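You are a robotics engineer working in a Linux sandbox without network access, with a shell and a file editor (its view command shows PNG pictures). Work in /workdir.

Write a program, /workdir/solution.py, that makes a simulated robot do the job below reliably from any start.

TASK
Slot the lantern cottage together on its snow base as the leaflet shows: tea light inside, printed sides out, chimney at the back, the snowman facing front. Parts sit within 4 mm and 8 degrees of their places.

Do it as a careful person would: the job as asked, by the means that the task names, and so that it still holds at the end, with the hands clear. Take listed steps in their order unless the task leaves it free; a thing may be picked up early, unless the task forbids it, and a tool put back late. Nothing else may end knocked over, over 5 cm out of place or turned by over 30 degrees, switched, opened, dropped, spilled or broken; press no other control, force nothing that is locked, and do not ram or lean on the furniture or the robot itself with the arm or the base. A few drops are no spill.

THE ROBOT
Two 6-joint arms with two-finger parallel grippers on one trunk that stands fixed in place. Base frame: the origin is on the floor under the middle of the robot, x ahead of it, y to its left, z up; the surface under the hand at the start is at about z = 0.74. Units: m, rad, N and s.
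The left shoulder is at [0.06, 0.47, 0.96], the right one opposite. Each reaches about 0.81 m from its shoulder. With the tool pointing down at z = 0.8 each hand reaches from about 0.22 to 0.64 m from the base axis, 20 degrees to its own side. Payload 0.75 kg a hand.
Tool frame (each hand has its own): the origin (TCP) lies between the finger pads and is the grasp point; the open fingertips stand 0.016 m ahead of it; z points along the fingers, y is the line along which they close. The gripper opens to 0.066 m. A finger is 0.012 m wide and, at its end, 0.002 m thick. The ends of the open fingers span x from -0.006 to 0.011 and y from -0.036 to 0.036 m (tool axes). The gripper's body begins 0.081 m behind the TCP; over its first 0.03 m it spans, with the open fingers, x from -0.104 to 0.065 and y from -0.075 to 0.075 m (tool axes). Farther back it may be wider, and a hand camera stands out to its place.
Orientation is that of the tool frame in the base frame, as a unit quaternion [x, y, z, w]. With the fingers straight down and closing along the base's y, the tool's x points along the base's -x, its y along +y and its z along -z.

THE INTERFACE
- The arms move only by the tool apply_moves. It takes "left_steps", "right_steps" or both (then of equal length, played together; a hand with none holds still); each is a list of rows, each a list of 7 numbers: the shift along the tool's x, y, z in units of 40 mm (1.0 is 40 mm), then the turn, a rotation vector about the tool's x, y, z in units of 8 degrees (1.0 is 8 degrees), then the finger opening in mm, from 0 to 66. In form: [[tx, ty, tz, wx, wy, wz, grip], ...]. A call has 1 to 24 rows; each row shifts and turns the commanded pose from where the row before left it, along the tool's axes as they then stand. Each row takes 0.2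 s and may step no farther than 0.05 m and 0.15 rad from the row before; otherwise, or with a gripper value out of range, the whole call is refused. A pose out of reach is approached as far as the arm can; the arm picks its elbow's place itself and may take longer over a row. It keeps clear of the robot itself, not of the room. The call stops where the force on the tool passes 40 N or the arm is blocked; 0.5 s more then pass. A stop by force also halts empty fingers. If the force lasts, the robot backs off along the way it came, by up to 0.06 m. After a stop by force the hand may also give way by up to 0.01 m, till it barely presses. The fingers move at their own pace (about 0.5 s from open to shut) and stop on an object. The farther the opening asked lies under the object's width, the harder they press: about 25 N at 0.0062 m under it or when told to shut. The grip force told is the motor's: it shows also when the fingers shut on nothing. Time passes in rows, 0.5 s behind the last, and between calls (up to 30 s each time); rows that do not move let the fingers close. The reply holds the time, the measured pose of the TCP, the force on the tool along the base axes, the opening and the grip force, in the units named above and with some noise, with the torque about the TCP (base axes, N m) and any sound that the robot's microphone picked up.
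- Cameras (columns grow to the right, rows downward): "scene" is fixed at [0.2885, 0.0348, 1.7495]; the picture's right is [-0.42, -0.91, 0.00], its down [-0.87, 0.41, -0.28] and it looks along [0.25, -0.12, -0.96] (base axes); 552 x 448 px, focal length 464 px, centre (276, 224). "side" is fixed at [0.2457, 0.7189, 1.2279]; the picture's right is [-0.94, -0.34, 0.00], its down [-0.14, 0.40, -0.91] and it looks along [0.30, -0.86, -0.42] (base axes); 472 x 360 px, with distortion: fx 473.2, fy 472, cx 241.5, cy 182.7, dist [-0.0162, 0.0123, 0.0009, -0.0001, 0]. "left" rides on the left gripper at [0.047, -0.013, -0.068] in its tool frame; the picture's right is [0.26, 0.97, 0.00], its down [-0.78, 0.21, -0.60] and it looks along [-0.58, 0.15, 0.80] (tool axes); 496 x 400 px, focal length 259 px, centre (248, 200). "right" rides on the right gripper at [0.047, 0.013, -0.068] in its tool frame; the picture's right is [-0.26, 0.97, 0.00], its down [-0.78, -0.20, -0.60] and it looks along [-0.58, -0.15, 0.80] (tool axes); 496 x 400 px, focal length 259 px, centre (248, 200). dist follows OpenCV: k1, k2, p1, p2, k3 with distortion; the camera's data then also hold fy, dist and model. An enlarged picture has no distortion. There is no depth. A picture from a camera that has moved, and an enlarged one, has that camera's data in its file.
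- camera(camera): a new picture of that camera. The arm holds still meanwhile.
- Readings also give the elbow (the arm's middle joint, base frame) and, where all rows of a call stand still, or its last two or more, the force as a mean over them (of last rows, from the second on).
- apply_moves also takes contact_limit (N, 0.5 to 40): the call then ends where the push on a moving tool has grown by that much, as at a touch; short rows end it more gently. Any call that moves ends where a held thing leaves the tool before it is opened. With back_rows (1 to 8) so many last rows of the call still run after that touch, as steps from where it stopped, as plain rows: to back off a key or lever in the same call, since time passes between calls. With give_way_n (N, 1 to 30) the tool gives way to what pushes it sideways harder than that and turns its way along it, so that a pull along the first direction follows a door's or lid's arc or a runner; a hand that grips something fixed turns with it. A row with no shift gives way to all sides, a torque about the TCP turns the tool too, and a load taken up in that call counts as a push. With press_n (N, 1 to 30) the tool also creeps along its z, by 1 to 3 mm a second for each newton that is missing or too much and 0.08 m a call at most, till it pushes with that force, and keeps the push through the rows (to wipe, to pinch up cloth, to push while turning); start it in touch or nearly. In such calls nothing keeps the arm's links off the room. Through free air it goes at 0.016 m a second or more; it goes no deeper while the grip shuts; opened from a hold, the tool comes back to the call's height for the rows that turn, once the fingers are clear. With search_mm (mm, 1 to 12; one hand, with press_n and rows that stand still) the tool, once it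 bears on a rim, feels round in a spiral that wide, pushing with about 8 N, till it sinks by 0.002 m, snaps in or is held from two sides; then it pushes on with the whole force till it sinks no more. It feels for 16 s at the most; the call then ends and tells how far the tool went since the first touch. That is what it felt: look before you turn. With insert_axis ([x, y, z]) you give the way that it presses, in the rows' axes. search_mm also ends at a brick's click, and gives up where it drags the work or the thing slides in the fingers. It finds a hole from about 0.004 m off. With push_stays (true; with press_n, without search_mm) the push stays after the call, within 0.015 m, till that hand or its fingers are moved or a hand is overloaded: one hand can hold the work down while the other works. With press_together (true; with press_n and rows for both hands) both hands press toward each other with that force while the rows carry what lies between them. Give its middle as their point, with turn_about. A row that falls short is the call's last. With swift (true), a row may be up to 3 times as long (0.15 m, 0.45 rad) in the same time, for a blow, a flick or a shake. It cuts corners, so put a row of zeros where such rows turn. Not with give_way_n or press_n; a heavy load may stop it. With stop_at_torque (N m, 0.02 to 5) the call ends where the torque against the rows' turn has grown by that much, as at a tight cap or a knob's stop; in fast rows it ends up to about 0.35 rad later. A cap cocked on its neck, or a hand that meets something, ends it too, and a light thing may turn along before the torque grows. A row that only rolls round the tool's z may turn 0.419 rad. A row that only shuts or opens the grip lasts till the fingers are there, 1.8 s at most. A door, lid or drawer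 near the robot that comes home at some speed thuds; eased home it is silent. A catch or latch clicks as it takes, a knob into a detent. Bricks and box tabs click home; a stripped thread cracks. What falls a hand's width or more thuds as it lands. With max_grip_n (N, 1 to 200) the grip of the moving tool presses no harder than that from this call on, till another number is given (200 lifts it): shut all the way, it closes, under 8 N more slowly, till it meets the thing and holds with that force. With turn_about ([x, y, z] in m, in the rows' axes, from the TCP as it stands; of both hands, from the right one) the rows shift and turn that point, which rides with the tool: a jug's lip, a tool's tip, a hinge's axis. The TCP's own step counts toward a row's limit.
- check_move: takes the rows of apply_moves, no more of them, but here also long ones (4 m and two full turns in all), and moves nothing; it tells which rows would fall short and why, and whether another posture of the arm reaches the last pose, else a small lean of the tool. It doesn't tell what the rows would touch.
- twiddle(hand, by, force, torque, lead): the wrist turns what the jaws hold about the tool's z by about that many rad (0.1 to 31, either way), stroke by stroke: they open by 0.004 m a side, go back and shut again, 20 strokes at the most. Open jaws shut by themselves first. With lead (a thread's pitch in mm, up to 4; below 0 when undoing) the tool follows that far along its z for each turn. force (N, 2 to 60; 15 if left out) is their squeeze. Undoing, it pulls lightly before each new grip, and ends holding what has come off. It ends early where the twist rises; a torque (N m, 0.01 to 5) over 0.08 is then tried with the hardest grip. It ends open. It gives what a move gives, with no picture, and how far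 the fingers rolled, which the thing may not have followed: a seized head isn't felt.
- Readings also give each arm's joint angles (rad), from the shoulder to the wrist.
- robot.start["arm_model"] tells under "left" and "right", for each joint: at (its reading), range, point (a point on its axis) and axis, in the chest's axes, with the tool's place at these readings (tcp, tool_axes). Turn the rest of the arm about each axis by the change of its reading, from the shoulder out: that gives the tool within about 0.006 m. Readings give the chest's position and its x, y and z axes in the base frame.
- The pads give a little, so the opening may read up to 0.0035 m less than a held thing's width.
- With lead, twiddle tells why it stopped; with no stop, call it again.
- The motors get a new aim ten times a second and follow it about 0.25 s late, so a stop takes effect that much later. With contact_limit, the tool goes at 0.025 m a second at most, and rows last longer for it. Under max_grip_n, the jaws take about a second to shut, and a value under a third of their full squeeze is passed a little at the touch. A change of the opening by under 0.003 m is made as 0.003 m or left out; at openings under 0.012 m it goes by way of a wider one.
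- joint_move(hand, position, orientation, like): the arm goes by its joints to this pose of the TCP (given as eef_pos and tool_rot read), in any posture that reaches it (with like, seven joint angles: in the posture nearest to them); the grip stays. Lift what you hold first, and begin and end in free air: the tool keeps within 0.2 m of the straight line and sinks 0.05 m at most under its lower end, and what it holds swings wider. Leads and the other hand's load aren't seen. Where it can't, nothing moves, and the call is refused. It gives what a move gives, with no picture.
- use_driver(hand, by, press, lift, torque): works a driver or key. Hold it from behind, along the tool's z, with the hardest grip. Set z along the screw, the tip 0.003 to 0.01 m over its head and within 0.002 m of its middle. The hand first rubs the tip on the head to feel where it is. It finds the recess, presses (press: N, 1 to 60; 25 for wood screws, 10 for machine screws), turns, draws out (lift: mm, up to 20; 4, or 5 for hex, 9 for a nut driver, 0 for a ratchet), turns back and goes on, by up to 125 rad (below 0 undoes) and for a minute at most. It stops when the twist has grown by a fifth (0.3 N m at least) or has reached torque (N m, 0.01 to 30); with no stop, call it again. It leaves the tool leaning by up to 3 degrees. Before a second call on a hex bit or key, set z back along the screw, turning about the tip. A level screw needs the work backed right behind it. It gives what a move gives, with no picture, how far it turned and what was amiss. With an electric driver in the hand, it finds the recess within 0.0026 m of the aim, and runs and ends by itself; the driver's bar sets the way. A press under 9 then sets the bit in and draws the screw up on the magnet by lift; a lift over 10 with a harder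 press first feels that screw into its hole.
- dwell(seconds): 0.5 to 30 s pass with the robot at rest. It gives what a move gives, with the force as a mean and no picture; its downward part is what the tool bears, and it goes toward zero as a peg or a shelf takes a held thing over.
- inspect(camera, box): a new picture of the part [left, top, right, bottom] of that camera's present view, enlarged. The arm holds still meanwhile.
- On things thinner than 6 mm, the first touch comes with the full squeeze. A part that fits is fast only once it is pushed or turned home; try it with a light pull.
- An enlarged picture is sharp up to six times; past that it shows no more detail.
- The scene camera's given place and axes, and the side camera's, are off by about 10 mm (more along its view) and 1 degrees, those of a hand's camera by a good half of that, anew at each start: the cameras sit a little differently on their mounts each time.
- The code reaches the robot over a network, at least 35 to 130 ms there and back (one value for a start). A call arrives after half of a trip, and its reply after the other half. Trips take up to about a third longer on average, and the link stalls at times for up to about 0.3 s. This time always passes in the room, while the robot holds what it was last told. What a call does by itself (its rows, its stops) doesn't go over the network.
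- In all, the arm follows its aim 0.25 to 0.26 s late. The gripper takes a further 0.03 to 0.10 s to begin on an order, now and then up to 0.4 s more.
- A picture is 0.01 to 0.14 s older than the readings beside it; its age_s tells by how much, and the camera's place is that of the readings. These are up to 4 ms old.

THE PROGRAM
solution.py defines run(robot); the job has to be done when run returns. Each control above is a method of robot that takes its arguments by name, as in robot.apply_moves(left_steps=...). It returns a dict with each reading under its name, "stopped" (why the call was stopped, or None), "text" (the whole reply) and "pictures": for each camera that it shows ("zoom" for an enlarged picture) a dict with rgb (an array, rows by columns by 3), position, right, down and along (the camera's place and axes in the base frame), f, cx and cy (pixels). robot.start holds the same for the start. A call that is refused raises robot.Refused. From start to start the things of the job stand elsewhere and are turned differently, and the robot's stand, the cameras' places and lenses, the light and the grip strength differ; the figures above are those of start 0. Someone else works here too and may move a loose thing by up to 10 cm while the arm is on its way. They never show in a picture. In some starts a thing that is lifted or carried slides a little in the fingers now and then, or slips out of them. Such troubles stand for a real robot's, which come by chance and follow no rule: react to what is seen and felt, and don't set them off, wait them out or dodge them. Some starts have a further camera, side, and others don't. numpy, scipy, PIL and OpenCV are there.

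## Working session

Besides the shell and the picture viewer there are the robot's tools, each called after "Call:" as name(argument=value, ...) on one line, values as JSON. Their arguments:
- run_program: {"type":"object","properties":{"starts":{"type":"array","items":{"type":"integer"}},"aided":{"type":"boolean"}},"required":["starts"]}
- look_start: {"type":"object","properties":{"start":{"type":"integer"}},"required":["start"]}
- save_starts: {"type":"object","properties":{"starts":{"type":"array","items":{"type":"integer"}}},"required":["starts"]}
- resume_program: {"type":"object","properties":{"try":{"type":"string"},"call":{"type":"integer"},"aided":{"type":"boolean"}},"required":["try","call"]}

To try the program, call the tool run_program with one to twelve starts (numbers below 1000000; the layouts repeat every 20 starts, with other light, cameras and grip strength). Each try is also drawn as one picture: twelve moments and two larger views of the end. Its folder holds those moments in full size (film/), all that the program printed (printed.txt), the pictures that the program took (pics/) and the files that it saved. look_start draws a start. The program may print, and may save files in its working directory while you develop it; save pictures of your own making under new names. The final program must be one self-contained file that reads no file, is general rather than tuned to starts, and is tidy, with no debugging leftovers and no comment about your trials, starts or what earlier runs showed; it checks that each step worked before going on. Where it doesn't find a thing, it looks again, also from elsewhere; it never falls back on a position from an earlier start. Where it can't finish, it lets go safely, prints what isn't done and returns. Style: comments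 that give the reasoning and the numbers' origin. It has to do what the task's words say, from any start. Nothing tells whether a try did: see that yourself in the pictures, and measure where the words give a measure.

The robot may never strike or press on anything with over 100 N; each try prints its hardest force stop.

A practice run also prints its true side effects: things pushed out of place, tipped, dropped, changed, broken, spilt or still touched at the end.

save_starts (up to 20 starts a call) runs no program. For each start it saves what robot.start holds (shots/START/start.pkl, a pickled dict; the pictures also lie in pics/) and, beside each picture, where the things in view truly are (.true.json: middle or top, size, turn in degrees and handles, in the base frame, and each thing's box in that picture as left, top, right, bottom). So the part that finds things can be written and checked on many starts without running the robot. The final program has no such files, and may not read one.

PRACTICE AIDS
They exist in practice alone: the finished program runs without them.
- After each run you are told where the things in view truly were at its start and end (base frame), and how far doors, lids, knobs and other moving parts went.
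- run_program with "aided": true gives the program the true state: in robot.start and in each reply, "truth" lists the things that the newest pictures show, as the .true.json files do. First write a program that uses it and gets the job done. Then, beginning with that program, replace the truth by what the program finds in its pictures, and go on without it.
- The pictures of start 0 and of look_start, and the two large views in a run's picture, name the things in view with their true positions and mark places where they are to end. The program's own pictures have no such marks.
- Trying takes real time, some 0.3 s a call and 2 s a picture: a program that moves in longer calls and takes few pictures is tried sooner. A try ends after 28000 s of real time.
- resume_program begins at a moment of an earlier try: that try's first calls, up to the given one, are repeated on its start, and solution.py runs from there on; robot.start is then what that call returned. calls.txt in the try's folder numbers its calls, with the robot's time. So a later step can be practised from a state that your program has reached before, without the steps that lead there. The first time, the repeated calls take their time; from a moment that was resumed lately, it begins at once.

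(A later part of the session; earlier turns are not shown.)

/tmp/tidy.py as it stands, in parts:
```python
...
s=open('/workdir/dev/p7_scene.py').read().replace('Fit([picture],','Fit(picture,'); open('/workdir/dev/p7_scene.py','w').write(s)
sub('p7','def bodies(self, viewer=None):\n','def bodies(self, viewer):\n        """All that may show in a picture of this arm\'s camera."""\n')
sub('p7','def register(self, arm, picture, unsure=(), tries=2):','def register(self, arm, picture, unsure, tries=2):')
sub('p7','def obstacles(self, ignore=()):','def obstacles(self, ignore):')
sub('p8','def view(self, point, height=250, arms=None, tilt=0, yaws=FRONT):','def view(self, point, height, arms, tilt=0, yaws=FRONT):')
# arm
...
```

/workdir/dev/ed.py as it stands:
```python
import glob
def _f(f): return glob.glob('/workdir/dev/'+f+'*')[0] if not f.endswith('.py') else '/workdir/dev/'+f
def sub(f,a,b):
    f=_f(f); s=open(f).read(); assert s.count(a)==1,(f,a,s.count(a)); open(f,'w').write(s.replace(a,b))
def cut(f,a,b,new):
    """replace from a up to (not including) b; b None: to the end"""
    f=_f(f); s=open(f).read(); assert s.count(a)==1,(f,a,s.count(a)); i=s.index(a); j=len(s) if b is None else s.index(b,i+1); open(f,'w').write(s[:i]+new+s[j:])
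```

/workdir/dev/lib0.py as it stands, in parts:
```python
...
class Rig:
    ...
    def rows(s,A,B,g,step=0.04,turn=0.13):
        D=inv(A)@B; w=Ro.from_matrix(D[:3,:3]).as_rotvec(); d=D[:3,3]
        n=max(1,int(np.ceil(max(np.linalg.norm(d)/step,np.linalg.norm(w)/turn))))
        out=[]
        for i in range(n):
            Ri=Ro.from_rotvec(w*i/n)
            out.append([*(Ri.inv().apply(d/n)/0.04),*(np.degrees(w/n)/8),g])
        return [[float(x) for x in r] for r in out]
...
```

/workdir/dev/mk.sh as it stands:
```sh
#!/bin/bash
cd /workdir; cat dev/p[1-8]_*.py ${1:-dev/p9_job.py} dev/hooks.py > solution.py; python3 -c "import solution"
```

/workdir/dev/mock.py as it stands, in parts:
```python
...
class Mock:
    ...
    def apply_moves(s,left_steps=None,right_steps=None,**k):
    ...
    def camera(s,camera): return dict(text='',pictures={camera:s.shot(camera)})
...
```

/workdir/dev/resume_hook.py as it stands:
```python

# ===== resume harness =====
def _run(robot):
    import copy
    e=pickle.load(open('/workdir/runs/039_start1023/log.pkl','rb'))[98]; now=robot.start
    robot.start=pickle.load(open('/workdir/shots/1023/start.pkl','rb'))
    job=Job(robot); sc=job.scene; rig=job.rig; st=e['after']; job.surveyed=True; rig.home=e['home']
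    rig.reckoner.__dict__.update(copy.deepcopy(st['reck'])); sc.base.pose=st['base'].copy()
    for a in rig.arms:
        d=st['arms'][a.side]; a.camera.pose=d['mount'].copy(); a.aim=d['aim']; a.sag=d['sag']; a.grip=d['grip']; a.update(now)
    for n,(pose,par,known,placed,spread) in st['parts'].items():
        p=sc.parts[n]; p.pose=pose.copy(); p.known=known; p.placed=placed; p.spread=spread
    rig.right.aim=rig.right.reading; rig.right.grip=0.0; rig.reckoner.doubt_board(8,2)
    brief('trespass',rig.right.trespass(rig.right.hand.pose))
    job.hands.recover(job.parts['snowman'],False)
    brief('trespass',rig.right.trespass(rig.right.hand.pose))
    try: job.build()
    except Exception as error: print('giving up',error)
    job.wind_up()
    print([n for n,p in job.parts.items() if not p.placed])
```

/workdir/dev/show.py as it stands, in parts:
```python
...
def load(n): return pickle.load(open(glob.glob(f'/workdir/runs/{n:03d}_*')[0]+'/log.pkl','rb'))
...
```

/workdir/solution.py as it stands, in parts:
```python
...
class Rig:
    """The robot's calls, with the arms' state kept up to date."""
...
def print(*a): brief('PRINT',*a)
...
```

```bash
cd /workdir; sed 's/stopped in row/r/; s/(right hand): the force on the tool passed its limit at \([0-9]*\) N (the readings are from after the stop); the commanded pose is now the measured one/F\1/' runs/055_start1023/trace.txt | grep -v "PRINT the move\|TROUBLE the move\|PRINT snowman: " | cut -c1-150 | head -75
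```

```text
*** trespass -19.85038016378394
recover c0 t0 snowman lost=False
  set_grip c1 r 16.3 -> 16.0 ff 0.0
  set_grip c2 r 16.3 -> 16.0 ff 0.1
*** STOPPED r 3 (right hand): the arm was blocked (hand on something outside); the commanded pose is now the measured one
  set_grip c4 r 16.3 -> 16.3 ff 0.3
*** STOPPED r 6 (right hand): the arm was blocked; the commanded pose is now the measured one
  set_grip c7 r 16.3 -> 16.0 ff 0.2
  set_grip c10 l 32.0 -> 31.9 ff 0.1
*** trespass 32.24879923903063
grasp c11 t699 snowman lean 15
  travel c12 r to [ -90.1 -296.    98.4] err [ 0.7 -2.1  1.   0.1  0.1 -0.4] t703
  #0 c13 r z1.0 ok 0.92/175 dh [ 21.4  34.4   5.9   4.9  -0.1 -18. ] | snowman 0.50/12 [ 0.5  0.  -0.1 -0.   3.6 -0. ]
  settle c17 False [ 2.2  0.2 -0.2] [3.4 0.4 1.5] [3.3 0.2 0.7]
  set_grip c18 r 0 -> 0.0 ff 19.5
  draw c19 [-12.2  -1.1  24.3  -0.1   1.4   0.5] [-1.   0.6 -6. ] ff 19.3
  draw c20 [-12.4  -2.    6.2  -0.5   1.9   0.7] [-2.6 -1.   3.5] ff 20.0
  sink c21 7.7 -> [-103.8 -286.1   50.9] F [-1.7 -0.8  4.3]
*** DRAW snowman 2 False False
let_go c21 t717 err [ 55.  227.1   3.3   0.5  -7.7  -0.8]
  set_grip c23 r 15 -> 14.1 ff 0.0
recover c24 t722 snowman lost=False
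  set_grip c25 r 15.0 -> 14.8 ff 0.0
  set_grip c28 l 32.0 -> 31.9 ff 0.0
grasp c29 t727 snowman lean 16
  travel c31 r to [ -88.5 -296.    98.5] err [ 0.   0.  -1.9 -0.   0.6 -0.2] t735
  #1 c32 r z1.0 ok 0.91/348 dh [ -8.8 -44.4  -1.3  -0.5   0.3  -3.2] | snowman 0.00/0 (of 53) [-0.  -0.   0.   0.  -4.4 -0. ]
*** grasp TROUBLE the snowman isn't where it was
recover c32 t735 snowman lost=True
  set_grip c33 r 25 -> 25.1 ff 0.1
  set_grip c36 l 32.0 -> 31.9 ff 0.0
find c37 t742 snowman
  travel c39 r to [-113.  -246.2  273.5] err [-1.4  0.6  0.9  0.5 -0.5  0.2] t749
  #2 c40 r z1.0 ok 0.93/229 dh [-3.8  2.2  3.3  0.2 -0.6  0.1]
  #3 c40 search snowman False [ -93.4 -280.2   33.5] [0.07, -0.0, 1.0] 0
  travel c41 r to [-146.9 -187.6  204.8] err [ 0.4  3.7 -0.2 -0.3  0.1 -0.1] t752
  #4 c42 r z1.0 ok 0.93/235 dh [-4.3  1.7  1.6  0.3  0.1  0.1]
  #5 c42 search snowman True [ -88.2 -279.9   33.2] [0.08, 0.0, 1.0] 0
grasp c42 t752 snowman lean 5
  travel c44 r to [ -82.7 -279.9  100.2] err [-1.5 -0.6 -3.2 -0.3  0.6 -0. ] t760
  #6 c45 r z1.0 ok 0.97/314 dh [ 0.1 -0.5 -1.4 -0.1 -0.1  0.1] | snowman 0.26/9 [ 0.  -0.  -0.   0.  -0.4  0. ]
*** grasp TROUBLE the snowman isn't where it was
recover c45 t760 snowman lost=True
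  set_grip c46 r 25 -> 24.7 ff 0.0
  set_grip c49 l 32.0 -> 31.9 ff 0.0
find c50 t767 snowman
  travel c52 r to [-141.7 -187.3  204.5] err [ 1.7  1.   1.3  0.  -0.2 -0.3] t774
  #7 c53 r z1.0 ok 0.93/248 dh [-0.1  0.3  1.  -0.   0.1 -0.2]
  #8 c53 search snowman True [ -88.2 -279.8   33.2] [0.06, 0.0, 1.0] 0
grasp c53 t774 snowman lean 3
  travel c55 r to [ -84.1 -279.8  100.3] err [ 0.7 -1.  -1.3 -0.2  0.1  0. ] t782
  #9 c56 r z1.0 ok 0.96/323 dh [-0.3 -0.  -0.4 -0.1 -0.   0. ] | snowman 0.29/9 [ 0.  -0.1 -0.   0.   0.5  0. ]
*** grasp TROUBLE the snowman isn't where it was
recover c56 t782 snowman lost=True
  set_grip c57 r 25 -> 25.1 ff 0.0
  set_grip c60 l 32.0 -> 31.9 ff 0.0
find c61 t789 snowman
  travel c63 r to [-141.7 -187.2  204.5] err [ 1.1  0.2  0.2 -0.2 -0.  -0.1] t796
  #10 c64 r z1.0 ok 0.93/244 dh [-0.1 -0.   0.6 -0.   0.1 -0. ]
  #11 c64 search snowman True [ -88.2 -279.8   33.2] [0.06, 0.0, 1.0] 0
grasp c64 t796 snowman lean 4
  travel c66 r to [ -84.1 -279.7  100.3] err [-1.6  0.8  0.6 -0.4  0.4 -0.1] t804
  #12 c67 r z1.0 ok 0.97/324 dh [ 0.1 -0.1 -0.5 -0.1  0.   0.1] | snowman 0.42/15 [-0.  -0.1 -0.   0.   0.5 -0. ]
*** grasp TROUBLE the snowman isn't where it was
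recover c67 t804 snowman lost=True
  set_grip c68 r 25 -> 24.7 ff 0.0
  set_grip c71 l 32.0 -> 31.9 ff 0.0
  set_grip c73 r 25.0 -> 24.7 ff 0.1
  set_grip c75 l 32.0 -> 31.9 ff 0.2
*** PRINT the snowman doesn't get to its place
find c76 t815 snowman
  travel c77 r to [-107.8 -245.8  273.2] err [ 0.5 -0.9 -0.9  0.4 -0.2  0.3] t820
  #13 c78 r z1.0 ok 0.92/217 dh [ 0.6  0.4  0.3  0.   0.2 -0.1]
  #14 c78 search snowman False [ -88.2 -279.8   33.2] [0.06, 0.0, 1.0] 0
  travel c79 r to [-141.7 -187.1  204.5] err [ 1.3  2.1 -0.9 -0.3 -0.1 -0.3] t824
```

```bash
cd /workdir; head -14 runs/055_start1023/calls.txt | tr '\n' ';'; tail -203 runs/055_start1023/calls.txt | head -16 | tr '\n' ';'; bash dev/mk.sh; sed '/try: job.build()/,$d' dev/resume_hook.py >> solution.py; cat >> solution.py <<'E'
    for c in ('right','scene','side'): robot.camera(camera=c)
_play=Rig.play
def _play2(s,rows,**o):
    a=s.right; before=a.aim
    try: _play(s,rows,**o)
    finally:
        if a in rows: builtins.print('rows',len(rows[a]),'sum',np.sum(rows[a],0)[:6]*[40,40,40,8,8,8],o,'t',NOW[0],'aim',before[:3,3],'read',a.reading[:3,3],'z',a.reading[:3,2]*100,'q',a.joints,'F',a.force,'sag',a.sag)
Rig.play=_play2
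E
python3 -c "import solution"
```

```text
1 5.5 s apply_moves;2 6.5 s apply_moves;3 6.5 s camera;4 7.8 s apply_moves;5 7.9 s inspect;6 9.1 s apply_moves;7 9.2 s inspect;8 9.4 s camera;9 31.3 s apply_moves;10 32.3 s apply_moves;11 32.3 s camera;12 33.7 s apply_moves;13 33.8 s inspect;14 35.0 s apply_moves;337 647.6 s camera;338 650.9 s apply_moves;339 652.2 s apply_moves;340 687.1 s apply_moves;341 688.1 s apply_moves;342 689.3 s apply_moves;343 690.3 s apply_moves;344 691.2 s apply_moves;345 693.0 s apply_moves;346 694.0 s apply_moves;347 694.9 s apply_moves;348 696.9 s apply_moves;349 697.9 s apply_moves;350 698.9 s apply_moves;351 702.9 s apply_moves;352 703.0 s camera;
```

Call:
resume_program(try="039_start1023", call=339, aided=true)

```text
start 1023: the program ran to its end; ended at 665 s after 10 calls; force stops 2, the hardest at 40 N; side effects: none; picture: runs/056_start1023/film.png
truly, at the start (base frame, m): back gable middle [0.6, 0.245, 0.807], turned -90.0 degrees; door gable middle [0.6, 0.14, 0.807], turned -90.0 degrees; side wall middle [0.52, 0.245, 0.788], turned -90.0 degrees; side wall middle [0.52, 0.15, 0.788], turned -90.0 degrees; tall fir foot middle [0.6, -0.225, 0.786], turned -90.0 degrees; tall fir top middle [0.6, -0.32, 0.801], turned -90.0 degrees; short fir foot middle [0.52, -0.225, 0.78], turned -90.0 degrees; short fir top middle [0.52, -0.32, 0.791], turned -90.0 degrees; picket fence middle [0.43, -0.23, 0.774], turned -90.0 degrees; snowman middle [0.43, -0.32, 0.783], turned -90.0 degrees; battery tea light middle [0.413, 0.14, 0.767], turned -139.0 degrees; snowy roof middle [0.349, 0.234, 0.778], turned 99.0 degrees; chimney middle [0.395, -0.11, 0.768], turned -90.0 degrees; snow base middle [0.52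, -0.04, 0.759], turned -90.0 degrees; blue project board middle [0.5, -0.04, 0.751], turned -90.0 degrees
truly, at the end (base frame, m): door gable middle [0.41, -0.182, 0.809], turned -93.0 degrees; side wall middle [0.444, -0.144, 0.79], turned 177.0 degrees; tall fir foot middle [0.447, -0.097, 0.788], turned -93.0 degrees; tall fir top middle [0.446, -0.097, 0.812], turned -3.0 degrees; short fir foot middle [0.427, -0.272, 0.782], turned -93.0 degrees; short fir top middle [0.427, -0.271, 0.802], turned -3.0 degrees; picket fence middle [0.317, -0.368, 0.774], turned -93.0 degrees; snowman middle [0.315, -0.458, 0.782], turned -88.0 degrees; snowy roof middle [0.441, -0.184, 0.849], turned -94.0 degrees; chimney middle [0.465, -0.186, 0.885], turned 176.0 degrees; blue project board middle [0.397, -0.182, 0.751], turned -93.0 degrees; snow base middle [0.417, -0.183, 0.759], turned -93.0 degrees; folded red t-shirt middle [0.495, 0.655, 0.771], turned -89.0 degrees; folded red t-shirt middle [0.505, 0.659, 0.75], turned -91.0 degrees
rows 2 sum [0. 0. 0. 0. 0. 0.] {'max_grip_n': 1} t 657.6 aim [ 311.2 -458.9  804.7] read [ 309.8 -462.7  809.1] z [  2.8  38.7 -92.2] q [-16.1   7.6 141.2  34.9  41.7  44.3] F [ 0.5  0.9 -3.5] sag [-0.4 -0.   0.2 -0.5 -0.3  0.1]
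rows 2 sum [0. 0. 0. 0. 0. 0.] {'max_grip_n': 1} t 659.1 aim [ 309.8 -462.7  809.1] read [ 309.6 -462.4  809.5] z [  2.6  39.2 -91.9] q [-16.1   7.6 141.2  35.   42.   44.5] F [ 1.7 -1.5  0.8] sag [-0.4 -0.   0.2 -0.5 -0.3  0.1]
rows 2 sum [0. 0. 0. 0. 0. 0.] {'max_grip_n': 200} t 660.1 aim [ 309.8 -462.7  809.1] read [ 309.5 -462.4  809.4] z [  2.6  39.2 -91.9] q [-16.1   7.6 141.2  35.   42.   44.5] F [1.  0.2 0.4] sag [-0.4 -0.   0.2 -0.5 -0.3  0.1]
rows 2 sum [-2.7 -1.6 -0.3  0.1 -0.2  0.5] {} t 661.1 aim [ 308.2 -465.3  808.3] read [ 308.8 -464.1  808.9] z [  2.3  38.8 -92.1] q [-16.3   7.6 141.2  34.5  42.   45. ] F [ 1.1 -0.6  0.8] sag [-0.4 -0.   0.2 -0.5 -0.3  0.1]
rows 7 sum [ 16.    4.  -50.3  -0.6  -0.9   0.5] {} t 663.0 aim [ 310.2 -469.3  860.9] read [ 305.6 -466.5  856.7] z [  2.2  37.8 -92.6] q [-16.6  -2.2 139.5  28.   51.6  54.1] F [-0.2  0.1 -5.1] sag [-0.4 -0.   0.2 -0.5 -0.3  0.1]
c0 trespass -19.85038016378394; c1 STOPPED stopped in row 1 (right hand): the force on the tool passed its limit at 40 N (the readings are from after the stop); the commanded pose is now the measured one; c1 set_grip TROUBLE the move was stopped: stopped in row 1 (right hand): the force on the tool passed its limit at 40 N (the readings are from after the stop); the commanded pose is now the measured one; c1 PRINT the move was stopped: stopped in row 1 (right hand): the force on the tool passed its limit at 40 N (the readings are from after the stop); the commanded pose is now the measured one; c7 trespass -0.8741465731176277
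{'apply_moves': 25, 'camera': 2} placed 11 real 28 cpu 1 sim 665 calls 10 pics 0
```

```bash
cd /workdir; python3 - <<'E'
exec(open('/workdir/dev/ed.py').read())
sub('resume_hook.py',"    e=pickle.load(open('/workdir/runs/039_start1023/log.pkl','rb'))[98]; now=robot.start","    now=robot.apply_moves(right_steps=[[0.0]*6+[16.3]]*2,max_grip_n=1); e=pickle.load(open('/workdir/runs/039_start1023/log.pkl','rb'))[98]")
sub('resume_hook.py',"rig.right.grip=0.0","rig.right.grip=16.3")
E
bash dev/mk.sh; cat dev/resume_hook.py >> solution.py; sed -i 's/NOW\[0\]>1150 and n==.camera./NOW[0]>900/' solution.py; python3 -c "import solution"
```

```text
(no output)
```

Call:
resume_program(try="039_start1023", call=339, aided=true)

```text
start 1023: the program ran to its end; ended at 911 s after 167 calls; force stops 9, the hardest at 40 N; side effects: none; picture: runs/057_start1023/film.png
truly, at the start (base frame, m): back gable middle [0.6, 0.245, 0.807], turned -90.0 degrees; door gable middle [0.6, 0.14, 0.807], turned -90.0 degrees; side wall middle [0.52, 0.245, 0.788], turned -90.0 degrees; side wall middle [0.52, 0.15, 0.788], turned -90.0 degrees; tall fir foot middle [0.6, -0.225, 0.786], turned -90.0 degrees; tall fir top middle [0.6, -0.32, 0.801], turned -90.0 degrees; short fir foot middle [0.52, -0.225, 0.78], turned -90.0 degrees; short fir top middle [0.52, -0.32, 0.791], turned -90.0 degrees; picket fence middle [0.43, -0.23, 0.774], turned -90.0 degrees; snowman middle [0.43, -0.32, 0.783], turned -90.0 degrees; battery tea light middle [0.413, 0.14, 0.767], turned -139.0 degrees; snowy roof middle [0.349, 0.234, 0.778], turned 99.0 degrees; chimney middle [0.395, -0.11, 0.768], turned -90.0 degrees; snow base middle [0.52, -0.04, 0.759], turned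 -90.0 degrees; blue project board middle [0.5, -0.04, 0.751], turned -90.0 degrees
truly, at the end (base frame, m): back gable middle [0.449, -0.207, 0.809], turned 82.0 degrees; door gable middle [0.386, -0.198, 0.809], turned -98.0 degrees; side wall middle [0.423, -0.162, 0.79], turned 172.0 degrees; side wall middle [0.411, -0.243, 0.79], turned -8.0 degrees; tall fir foot middle [0.43, -0.115, 0.788], turned -98.0 degrees; tall fir top middle [0.43, -0.116, 0.812], turned -8.0 degrees; short fir foot middle [0.395, -0.288, 0.782], turned -98.0 degrees; short fir top middle [0.395, -0.288, 0.802], turned -8.0 degrees; picket fence middle [0.276, -0.374, 0.774], turned -98.0 degrees; snowman middle [0.267, -0.464, 0.783], turned -98.0 degrees; snowy roof middle [0.416, -0.202, 0.849], turned -98.0 degrees; chimney middle [0.439, -0.205, 0.885], turned 172.0 degrees; folded red t-shirt middle [0.495, 0.655, 0.771], turned -89.0 degrees; snow base middle [0.393, -0.199, 0.759], turned -98.0 degrees; blue project board middle [0.373, -0.196, 0.751], turned -98.0 degrees; folded red t-shirt middle [0.505, 0.659, 0.75], turned -91.0 degrees
 PRINT snowman: the snowman sticks in its slot; c98 DRAW snowman 2 False False; c101 PRINT snowman: the snowman sticks in its slot; c115 DRAW snowman 2 False False; c118 PRINT snowman: the snowman sticks in its slot; c127 PRINT the snowman doesn't get to its place; c129 grasp TROUBLE the snowman isn't where it was; c129 PRINT snowman: the snowman isn't where it was; c137 travel TROUBLE the right hand didn't get there; c137 PRINT snowman: the right hand didn't get there; c151 DRAW snowman 2 False False; c154 PRINT snowman: the snowman sticks in its slot; c165 PRINT giving up time cap; c166 PRINT While winding up: time cap; c167 PRINT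 While winding up: time cap; c167 PRINT ['snowman', 'fence']
{'apply_moves': 273, 'camera': 10} placed 11 real 313 cpu 29 sim 911 calls 167 pics 13
```

```bash
cd /workdir; sed 's/stopped in row/r/; s/(right hand): the force on the tool passed its limit at \([0-9]*\) N (the readings are from after the stop); the commanded pose is now the measured one/F\1/' runs/057_start1023/trace.txt | grep -v "PRINT the move\|TROUBLE the move\|PRINT snowman: \| l 32" | cut -c1-150 | head -60; sed -n '339,372p' runs/057_start1023/calls.txt | tr '\n' ';' | sed 's/ s apply_moves//g'
```

```text
*** STOPPED r 1 F40
*** trespass -6.906520492847335
recover c1 t654 snowman lost=False
  set_grip c2 r 16.3 -> 16.3 ff 0.0
  set_grip c3 r 16.3 -> 16.3 ff 0.1
*** trespass -2.7288631206083664
grasp c7 t663 snowman lean 15
  travel c8 r to [ -90.1 -296.    98.4] err [-1.7 -0.4 -2.8  0.4  0.4 -0.2] t666
  #0 c9 r z1.0 ok 0.98/168 dh [ 4.9  1.2  1.4  0.2 -0.1 -0.8] | snowman 0.80/8 [ 0.1 -0.  -0.   0.   5.  -0. ]
*** STOPPED r 1 F40
recover c11 t670 snowman lost=False
*** STOPPED r 1 F40
  set_grip c13 r 17.0 -> 17.1 ff 0.2
grasp c17 t677 snowman lean 16
  travel c18 r to [ -82.5 -296.1   98.1] err [-0.  -0.9 -1.6 -0.2  0.4  0.4] t680
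  #1 c19 r z1.0 ok 0.93/157 dh [ 0.6 -1.1  0.1  0.4 -0.2 -1.4] | snowman 0.73/16 [ 0.4 -0.1 -0.   0.  -2.8 -0. ]
  settle c22 True [ 2.8  0.2 -0.3] [ 0.2 -0.1  0.8]
*** STOPPED r 1 F40
recover c23 t686 snowman lost=False
*** STOPPED r 1 F40
  set_grip c25 r 18.2 -> 17.9 ff 0.0
grasp c29 t694 snowman lean 15
  travel c30 r to [ -86.3 -296.2   98.3] err [-1.8 -0.2 -2.1  0.3  0.4 -0.3] t696
  #2 c31 r z1.0 ok 0.96/161 dh [ 1.2  1.8  0.3  0.1 -0.  -0.4] | snowman 1.00/8 [ 0.   0.  -0.  -0.   2.2  0. ]
*** STOPPED r 1 F40
recover c33 t700 snowman lost=False
*** STOPPED r 1 F40
  set_grip c35 r 20.8 -> 20.1 ff 0.0
grasp c39 t707 snowman lean 16
  travel c40 r to [ -83.  -296.1   98.1] err [-1.4  0.5 -1.   0.   0.4 -0.2] t709
  #3 c41 r z1.0 ok 0.96/174 dh [ 2.3 -0.5  0.7 -0.  -0.   0.1] | snowman 0.70/14 [-0.   0.  -0.  -0.  -0.5  0. ]
  settle c45 True [ 3.2 -1.2  0.3] [-1.7  0.8 -0. ] [ 0.4  0.1 -0.6]
*** STOPPED r 2 F40
recover c46 t718 snowman lost=False
  set_grip c47 r 16.3 -> 16.7 ff 0.0
  set_grip c48 r 16.3 -> 16.7 ff 0.1
grasp c52 t726 snowman lean 16
  travel c53 r to [ -83.7 -296.1   98.2] err [ 1.8  1.3  1.2  0.8 -0.1 -0. ] t729
  #4 c54 r z1.0 ok 0.93/151 dh [ 0.9  4.1 -0.1  0.5 -0.1 -1.6] | snowman 0.61/14 [ 0.4 -0.1 -0.   0.  -0.7 -0. ]
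  settle c57 True [ 1.9 -0.5 -0.8] [-0.9 -0.2 -0.3]
  set_grip c58 r 0 -> 2.7 ff 25.9
  draw c59 [-3.6  0.5 26.5 -0.3  0.6 -1.4] [  2.5   2.7 -17.5] ff 26.1
  draw c60 [-2.1 -2.  11.4 -0.5  0.5 -1.3] [-2.5  0.1 -5.7] ff 26.1
  sink c61 9.0 -> [ -89.7 -286.2   56.1] F [-5.8 -1.1 -8. ]
  sink c62 2.5 -> [ -89.2 -286.6   55.5] F [-10.   -0.8   8.2]
*** DRAW snowman 2 False False
let_go c62 t743 err [ 39.7 227.6   1.2  -0.3  -5.1  -1.2]
  set_grip c64 r 15 -> 14.8 ff 0.0
recover c65 t747 snowman lost=False
  set_grip c66 r 15.0 -> 14.8 ff 0.1
grasp c70 t753 snowman lean 15
  travel c72 r to [ -83.  -296.2   98.1] err [-0.3  4.9 -1.   0.4  0.5  0.8] t761
  #5 c73 r z1.0 ok 0.92/334 dh [-2.  -4.   0.4  0.1  0.1 -0.3] | snowman 0.93/27 [ 0.3  0.1  0.1 -0.  -1.6  0. ]
  settle c77 True [ 2.7 -2.3 -0.8] [-2.3  0.3  2.3] [ 0.3  0.3 -0.3]
  set_grip c78 r 0 -> 2.7 ff 25.7
  draw c79 [-2.8  0.4 25.3  0.   0.6 -2.1] [  2.    2.8 -18.9] ff 26.1
  draw c80 [-2.5 -1.   9.3  0.1  0.5 -2.4] [ 0.1 -1.1 -5.5] ff 26.0
  sink c81 9.0 -> [ -92.9 -285.    55.4] F [-8.6 -1.   1.5]
*** DRAW snowman 2 False False
let_go c81 t774 err [ 42.8 225.4   1.3  -0.4  -3.1  -3.2]
339 652.2;340 654.1;341 657.0;342 658.0;343 659.0;344 661.0;345 661.9;346 662.9;347 665.7;348 665.8 s camera;349 668.7;350 669.6;351 671.2;352 672.4;353 673.4;354 675.4;355 676.3;356 677.3;357 679.7;358 679.8 s camera;359 682.8;360 684.2;361 685.6;362 686.5;363 687.6;364 688.8;365 689.8;366 691.8;367 692.8;368 693.8;369 696.0;370 696.1 s camera;371 699.4;372 700.2;
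```

```bash
cd /workdir; cat > solution.py <<'E'
import numpy as np
def run(robot):
    rng=np.random.default_rng(3); out=[]
    for k in range(16):
        a=robot.apply_moves(right_steps=[[0,0,0,0,0,0,0]]*2,max_grip_n=12)
        b=robot.apply_moves(right_steps=[[0,0,0,0,0,0,0]]*2,max_grip_n=200)
        c=robot.apply_moves(right_steps=[[0,0,-.02,0,0,0,0],[0,0,.02,0,0,0,0]])
        out.append('%.0f>%.0f>%.0f(%.1f,%.1fs)'%(a['right_finger_force'],b['right_finger_force'],c['right_finger_force'],b['right_opening']*1e3,b['t']-a['t']))
        if a['stopped'] or b['stopped']: out.append('STOP'); break
        d=rng.uniform(-1,1,6)*[1/40,1/40,1/40,1/8,0,1/8]
        robot.apply_moves(right_steps=[[0,0,0,0,0,0,25]]*2+[list(d)+[25],list(-d)+[25]])
    print(' '.join(out))
E
```

```text
(no output)
```

Call:
resume_program(try="039_start1023", call=338, aided=true)

```text
start 1023: the program ran to its end; ended at 746 s after 64 calls; force stops 0; side effects: none; picture: runs/058_start1023/film.png
truly, at the start (base frame, m): back gable middle [0.6, 0.245, 0.807], turned -90.0 degrees; door gable middle [0.6, 0.14, 0.807], turned -90.0 degrees; side wall middle [0.52, 0.245, 0.788], turned -90.0 degrees; side wall middle [0.52, 0.15, 0.788], turned -90.0 degrees; tall fir foot middle [0.6, -0.225, 0.786], turned -90.0 degrees; tall fir top middle [0.6, -0.32, 0.801], turned -90.0 degrees; short fir foot middle [0.52, -0.225, 0.78], turned -90.0 degrees; short fir top middle [0.52, -0.32, 0.791], turned -90.0 degrees; picket fence middle [0.43, -0.23, 0.774], turned -90.0 degrees; snowman middle [0.43, -0.32, 0.783], turned -90.0 degrees; battery tea light middle [0.413, 0.14, 0.767], turned -139.0 degrees; snowy roof middle [0.349, 0.234, 0.778], turned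 99.0 degrees; chimney middle [0.395, -0.11, 0.768], turned -90.0 degrees; snow base middle [0.52, -0.04, 0.759], turned -90.0 degrees; blue project board middle [0.5, -0.04, 0.751], turned -90.0 degrees
truly, at the end (base frame, m): back gable middle [0.461, -0.173, 0.809], turned 90.0 degrees; door gable middle [0.398, -0.173, 0.809], turned -90.0 degrees; side wall middle [0.43, -0.133, 0.79], turned 180.0 degrees; tall fir foot middle [0.43, -0.086, 0.788], turned -90.0 degrees; tall fir top middle [0.429, -0.086, 0.813], turned 0.0 degrees; short fir foot middle [0.418, -0.262, 0.782], turned -91.0 degrees; short fir top middle [0.418, -0.262, 0.802], turned -1.0 degrees; picket fence middle [0.312, -0.362, 0.774], turned -91.0 degrees; snowman middle [0.311, -0.452, 0.783], turned -90.0 degrees; snowy roof middle [0.428, -0.173, 0.849], turned -90.0 degrees; chimney middle [0.453, -0.174, 0.885], turned -180.0 degrees; blue project board middle [0.384, -0.173, 0.751], turned -91.0 degrees; snow base middle [0.404, -0.173, 0.759], turned -91.0 degrees; folded red t-shirt middle [0.495, 0.655, 0.771], turned -89.0 degrees; folded red t-shirt middle [0.505, 0.659, 0.75], turned -91.0 degrees
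14>26>26(2.3,1.0s) 13>26>26(2.3,1.0s) 14>26>26(2.3,0.9s) 14>27>27(2.3,0.9s) 14>26>26(2.3,0.9s) 14>26>26(1.9,0.9s) 14>26>26(2.3,0.9s) 13>26>26(2.3,0.9s) 13>26>26(1.9,1.0s) 13>26>26(2.3,1.0s) 14>26>26(2.3,1.0s) 13>26>25(2.3,1.0s) 14>26>26(1.9,1.0s) 13>26>26(2.3,1.0s) 14>25>26(2.3,1.0s) 14>26>26(2.3,1.0s)
```

```bash
cd /workdir; cat > solution.py <<'E'
import numpy as np
def run(robot):
    rng=np.random.default_rng(3); out=[]; t=robot.start['t']
    for n in (8,8,8,8,8,8,6,6,6,6):
        a=robot.apply_moves(right_steps=[[0,0,0,0,0,0,0]]*2,max_grip_n=n)
        b=robot.apply_moves(right_steps=[[0,0,0,0,0,0,0]]*2,max_grip_n=200)
        out.append('%d: %.0f(%.1f,%.1fs)>%.0f(%.1f)'%(n,a['right_finger_force'],a['right_opening']*1e3,a['t']-t,b['right_finger_force'],b['right_opening']*1e3))
        if a['stopped'] or b['stopped']: out.append('STOP'); break
        d=rng.uniform(-1,1,6)*[1/40,1/40,1/40,1/8,0,1/8]
        t=robot.apply_moves(right_steps=[[0,0,0,0,0,0,25]]*2+[list(d)+[25],list(-d)+[25]])['t']
    print(' '.join(out))
E
```

```text
(no output)
```

Call:
resume_program(try="039_start1023", call=338, aided=true)

```text
start 1023: the program ran to its end; ended at 703 s after 30 calls; force stops 0; side effects: none; picture: runs/059_start1023/film.png
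truly, at the start (base frame, m): back gable middle [0.6, 0.245, 0.807], turned -90.0 degrees; door gable middle [0.6, 0.14, 0.807], turned -90.0 degrees; side wall middle [0.52, 0.245, 0.788], turned -90.0 degrees; side wall middle [0.52, 0.15, 0.788], turned -90.0 degrees; tall fir foot middle [0.6, -0.225, 0.786], turned -90.0 degrees; tall fir top middle [0.6, -0.32, 0.801], turned -90.0 degrees; short fir foot middle [0.52, -0.225, 0.78], turned -90.0 degrees; short fir top middle [0.52, -0.32, 0.791], turned -90.0 degrees; picket fence middle [0.43, -0.23, 0.774], turned -90.0 degrees; snowman middle [0.43, -0.32, 0.783], turned -90.0 degrees; battery tea light middle [0.413, 0.14, 0.767], turned -139.0 degrees; snowy roof middle [0.349, 0.234, 0.778], turned 99.0 degrees; chimney middle [0.395, -0.11, 0.768], turned -90.0 degrees; snow base middle [0.52, -0.04, 0.759], turned -90.0 degrees; blue project board middle [0.5, -0.04, 0.751], turned -90.0 degrees
truly, at the end (base frame, m): back gable middle [0.462, -0.173, 0.809], turned 90.0 degrees; door gable middle [0.399, -0.173, 0.809], turned -90.0 degrees; side wall middle [0.431, -0.133, 0.79], turned 180.0 degrees; tall fir foot middle [0.43, -0.085, 0.788], turned -90.0 degrees; tall fir top middle [0.43, -0.085, 0.813], turned 0.0 degrees; short fir foot middle [0.419, -0.261, 0.782], turned -90.0 degrees; short fir top middle [0.419, -0.261, 0.802], turned 0.0 degrees; picket fence middle [0.313, -0.362, 0.774], turned -90.0 degrees; snowman middle [0.312, -0.452, 0.783], turned -90.0 degrees; snowy roof middle [0.429, -0.173, 0.849], turned -90.0 degrees; chimney middle [0.454, -0.173, 0.885], turned -180.0 degrees; blue project board middle [0.385, -0.172, 0.751], turned -90.0 degrees; snow base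 middle [0.405, -0.173, 0.759], turned -90.0 degrees; folded red t-shirt middle [0.495, 0.655, 0.771], turned -89.0 degrees; folded red t-shirt middle [0.505, 0.659, 0.75], turned -91.0 degrees
8: 9(2.7,2.7s)>26(2.3) 8: 9(2.7,2.7s)>26(2.3) 8: 9(2.7,2.7s)>26(2.3) 8: 8(2.7,2.7s)>26(2.3) 8: 9(2.7,2.7s)>26(2.3) 8: 9(2.7,2.9s)>26(2.3) 6: 6(2.7,2.8s)>26(2.3) 6: 6(2.7,2.7s)>26(2.3) 6: 6(3.0,2.7s)>26(2.3) 6: 14(2.7,2.2s)>14(2.7)
```

```bash
cd /workdir; n=$(ls runs | wc -l); cat > solution.py <<E
import numpy as np, time, os
CASES=[(0.0,[10,200]),(0.1,[0]),(0.17,[10,200]),(0.25,[0])]
def run(robot):
    d,PLAN=CASES[(len(os.listdir("/workdir/runs"))-$n-1)%4]; time.sleep(d); out=['delay %.3f'%d]
    for n in PLAN:
        r=robot.apply_moves(right_steps=[[0,0,0,0,0,0,0]]*2,**({'max_grip_n':n} if n else {}))
        out.append('%d:%.0f/%.1f ff %.0f %s'%(n,np.linalg.norm(r['right_contact_force']),np.linalg.norm(r['right_torque']),r['right_finger_force'],'STOP' if r['stopped'] else ''))
        if r['stopped']: break
    else:
        r=robot.apply_moves(right_steps=[[.27*.15,0,-.15,0,0,0,0]]*5); out.append('lift %s %s'%(r['right_contact_force'],r['stopped']))
    print(' | '.join(out))
E
```

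```text
(no output)
```

Call:
resume_program(try="057_start1023", call=349, aided=true)

```text
start 1023: the program ran to its end; ended at 670 s after 1 calls; force stops 3, the hardest at 40 N; side effects: none; picture: runs/060_start1023/film.png
truly, at the start (base frame, m): back gable middle [0.6, 0.245, 0.807], turned -90.0 degrees; door gable middle [0.6, 0.14, 0.807], turned -90.0 degrees; side wall middle [0.52, 0.245, 0.788], turned -90.0 degrees; side wall middle [0.52, 0.15, 0.788], turned -90.0 degrees; tall fir foot middle [0.6, -0.225, 0.786], turned -90.0 degrees; tall fir top middle [0.6, -0.32, 0.801], turned -90.0 degrees; short fir foot middle [0.52, -0.225, 0.78], turned -90.0 degrees; short fir top middle [0.52, -0.32, 0.791], turned -90.0 degrees; picket fence middle [0.43, -0.23, 0.774], turned -90.0 degrees; snowman middle [0.43, -0.32, 0.783], turned -90.0 degrees; battery tea light middle [0.413, 0.14, 0.767], turned -139.0 degrees; snowy roof middle [0.349, 0.234, 0.778], turned 99.0 degrees; chimney middle [0.395, -0.11, 0.768], turned -90.0 degrees; snow base middle [0.52, -0.04, 0.759], turned -90.0 degrees; blue project board middle [0.5, -0.04, 0.751], turned -90.0 degrees
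truly, at the end (base frame, m): back gable middle [0.466, -0.18, 0.809], turned 89.0 degrees; door gable middle [0.403, -0.179, 0.809], turned -91.0 degrees; side wall middle [0.435, -0.139, 0.79], turned 179.0 degrees; tall fir foot middle [0.436, -0.092, 0.788], turned -91.0 degrees; tall fir top middle [0.435, -0.092, 0.812], turned -3.0 degrees; short fir foot middle [0.424, -0.268, 0.782], turned -91.0 degrees; short fir top middle [0.424, -0.268, 0.802], turned -1.0 degrees; picket fence middle [0.317, -0.368, 0.774], turned -91.0 degrees; snowman middle [0.32, -0.459, 0.782], turned -86.0 degrees; snowy roof middle [0.434, -0.18, 0.849], turned -91.0 degrees; chimney middle [0.458, -0.18, 0.885], turned 179.0 degrees; blue project board middle [0.39, -0.179, 0.751], turned -91.0 degrees; snow base middle [0.41, -0.179, 0.759], turned -91.0 degrees; folded red t-shirt middle [0.495, 0.655, 0.771], turned -89.0 degrees; folded red t-shirt middle [0.505, 0.659, 0.75], turned -91.0 degrees
delay 0.000 | 10:3/0.2 ff 0 STOP
```

Call:
resume_program(try="057_start1023", call=349, aided=true)

```text
start 1023: the program ran to its end; ended at 670 s after 1 calls; force stops 1, the hardest at 40 N; side effects: lc snowman is still touched; picture: runs/061_start1023/film.png
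truly, at the start (base frame, m): back gable middle [0.6, 0.245, 0.807], turned -90.0 degrees; door gable middle [0.6, 0.14, 0.807], turned -90.0 degrees; side wall middle [0.52, 0.245, 0.788], turned -90.0 degrees; side wall middle [0.52, 0.15, 0.788], turned -90.0 degrees; tall fir foot middle [0.6, -0.225, 0.786], turned -90.0 degrees; tall fir top middle [0.6, -0.32, 0.801], turned -90.0 degrees; short fir foot middle [0.52, -0.225, 0.78], turned -90.0 degrees; short fir top middle [0.52, -0.32, 0.791], turned -90.0 degrees; picket fence middle [0.43, -0.23, 0.774], turned -90.0 degrees; snowman middle [0.43, -0.32, 0.783], turned -90.0 degrees; battery tea light middle [0.413, 0.14, 0.767], turned -139.0 degrees; snowy roof middle [0.349, 0.234, 0.778], turned 99.0 degrees; chimney middle [0.395, -0.11, 0.768], turned -90.0 degrees; snow base middle [0.52, -0.04, 0.759], turned -90.0 degrees; blue project board middle [0.5, -0.04, 0.751], turned -90.0 degrees
truly, at the end (base frame, m): door gable middle [0.403, -0.18, 0.808], turned -91.0 degrees; side wall middle [0.436, -0.141, 0.79], turned 179.0 degrees; tall fir foot middle [0.437, -0.093, 0.788], turned -92.0 degrees; tall fir top middle [0.436, -0.094, 0.812], turned -2.0 degrees; short fir foot middle [0.423, -0.268, 0.782], turned -91.0 degrees; short fir top middle [0.422, -0.269, 0.803], turned -1.0 degrees; picket fence middle [0.315, -0.367, 0.774], turned -91.0 degrees; snowman middle [0.317, -0.458, 0.782], turned -86.0 degrees; snowy roof middle [0.435, -0.181, 0.849], turned -92.0 degrees; chimney middle [0.459, -0.182, 0.884], turned 178.0 degrees; blue project board middle [0.39, -0.179, 0.751], turned -91.0 degrees; snow base middle [0.41, -0.18, 0.759], turned -91.0 degrees; folded red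 t-shirt middle [0.495, 0.655, 0.771], turned -89.0 degrees; folded red t-shirt middle [0.505, 0.659, 0.75], turned -91.0 degrees
delay 0.100 | 0:6/0.6 ff 13 STOP
```

Call:
resume_program(try="057_start1023", call=349, aided=true)

```text
start 1023: the program ran to its end; ended at 671 s after 1 calls; force stops 1, the hardest at 40 N; side effects: lc snowman is still touched; picture: runs/062_start1023/film.png
truly, at the start (base frame, m): back gable middle [0.6, 0.245, 0.807], turned -90.0 degrees; door gable middle [0.6, 0.14, 0.807], turned -90.0 degrees; side wall middle [0.52, 0.245, 0.788], turned -90.0 degrees; side wall middle [0.52, 0.15, 0.788], turned -90.0 degrees; tall fir foot middle [0.6, -0.225, 0.786], turned -90.0 degrees; tall fir top middle [0.6, -0.32, 0.801], turned -90.0 degrees; short fir foot middle [0.52, -0.225, 0.78], turned -90.0 degrees; short fir top middle [0.52, -0.32, 0.791], turned -90.0 degrees; picket fence middle [0.43, -0.23, 0.774], turned -90.0 degrees; snowman middle [0.43, -0.32, 0.783], turned -90.0 degrees; battery tea light middle [0.413, 0.14, 0.767], turned -139.0 degrees; snowy roof middle [0.349, 0.234, 0.778], turned 99.0 degrees; chimney middle [0.395, -0.11, 0.768], turned -90.0 degrees; snow base middle [0.52, -0.04, 0.759], turned -90.0 degrees; blue project board middle [0.5, -0.04, 0.751], turned -90.0 degrees
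truly, at the end (base frame, m): door gable middle [0.404, -0.179, 0.809], turned -91.0 degrees; side wall middle [0.436, -0.139, 0.79], turned 179.0 degrees; tall fir foot middle [0.437, -0.091, 0.788], turned -91.0 degrees; tall fir top middle [0.437, -0.092, 0.812], turned -3.0 degrees; short fir foot middle [0.424, -0.267, 0.782], turned -91.0 degrees; short fir top middle [0.424, -0.267, 0.802], turned -1.0 degrees; picket fence middle [0.317, -0.368, 0.774], turned -91.0 degrees; snowman middle [0.318, -0.458, 0.782], turned -86.0 degrees; snowy roof middle [0.434, -0.179, 0.849], turned -91.0 degrees; chimney middle [0.458, -0.18, 0.885], turned 179.0 degrees; blue project board middle [0.39, -0.179, 0.751], turned -91.0 degrees; snow base middle [0.41, -0.179, 0.759], turned -91.0 degrees; folded red t-shirt middle [0.495, 0.655, 0.771], turned -89.0 degrees; folded red t-shirt middle [0.505, 0.659, 0.75], turned -91.0 degrees
delay 0.170 | 10:2/0.2 ff 0 STOP
```

Call:
resume_program(try="057_start1023", call=349, aided=true)

```text
start 1023: the program ran to its end; ended at 670 s after 1 calls; force stops 1, the hardest at 40 N; side effects: lc snowman is still touched; picture: runs/063_start1023/film.png
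truly, at the start (base frame, m): back gable middle [0.6, 0.245, 0.807], turned -90.0 degrees; door gable middle [0.6, 0.14, 0.807], turned -90.0 degrees; side wall middle [0.52, 0.245, 0.788], turned -90.0 degrees; side wall middle [0.52, 0.15, 0.788], turned -90.0 degrees; tall fir foot middle [0.6, -0.225, 0.786], turned -90.0 degrees; tall fir top middle [0.6, -0.32, 0.801], turned -90.0 degrees; short fir foot middle [0.52, -0.225, 0.78], turned -90.0 degrees; short fir top middle [0.52, -0.32, 0.791], turned -90.0 degrees; picket fence middle [0.43, -0.23, 0.774], turned -90.0 degrees; snowman middle [0.43, -0.32, 0.783], turned -90.0 degrees; battery tea light middle [0.413, 0.14, 0.767], turned -139.0 degrees; snowy roof middle [0.349, 0.234, 0.778], turned 99.0 degrees; chimney middle [0.395, -0.11, 0.768], turned -90.0 degrees; snow base middle [0.52, -0.04, 0.759], turned -90.0 degrees; blue project board middle [0.5, -0.04, 0.751], turned -90.0 degrees
truly, at the end (base frame, m): door gable middle [0.402, -0.18, 0.809], turned -91.0 degrees; side wall middle [0.434, -0.14, 0.79], turned 179.0 degrees; tall fir foot middle [0.435, -0.092, 0.788], turned -91.0 degrees; tall fir top middle [0.435, -0.092, 0.812], turned -2.0 degrees; short fir foot middle [0.422, -0.268, 0.782], turned -91.0 degrees; short fir top middle [0.422, -0.268, 0.803], turned 0.0 degrees; picket fence middle [0.317, -0.368, 0.774], turned -91.0 degrees; snowman middle [0.318, -0.459, 0.782], turned -86.0 degrees; snowy roof middle [0.433, -0.18, 0.849], turned -91.0 degrees; chimney middle [0.457, -0.18, 0.885], turned 179.0 degrees; blue project board middle [0.389, -0.18, 0.751], turned -91.0 degrees; snow base middle [0.409, -0.18, 0.759], turned -91.0 degrees; folded red t-shirt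 middle [0.495, 0.655, 0.771], turned -89.0 degrees; folded red t-shirt middle [0.505, 0.659, 0.75], turned -91.0 degrees
delay 0.250 | 0:5/1.6 ff 29 STOP
```

```bash
cd /workdir && bash dev/mk.sh && wc -l solution.py && cat dev/final.sh dev/mk.sh && awk 'length>120' dev/p[1-9]*.py | wc -l && export OMP_NUM_THREADS=1 && timeout 560 python3 dev/mock.py 11 2>&1 | tail -30
```

```text
2382 solution.py
#!/bin/bash
cd /workdir; cat dev/p[1-9]_*.py > solution.py; python3 -c "import solution"
#!/bin/bash
cd /workdir; cat dev/p[1-8]_*.py ${1:-dev/p9_job.py} dev/hooks.py > solution.py; python3 -c "import solution"
0
c1 PRINT Giving up: 'left_finger_force'; c2 PRINT While winding up: 'left_finger_force'; c3 PRINT While winding up: 'left_finger_force'; c3 PRINT Not in place: tea light, door gable, back gable, right wall, left wall, roof, chimney, tall fir foot, short fir foot, tall fir top, short fir top, snowman, fence.
{'apply_moves': 0} placed 0 real 3 cpu 3 sim 9 calls 3 pics 0
layout 11 sim 9 close {} maxerr [183.  368.  125.5  90.    0.  180. ] []
```

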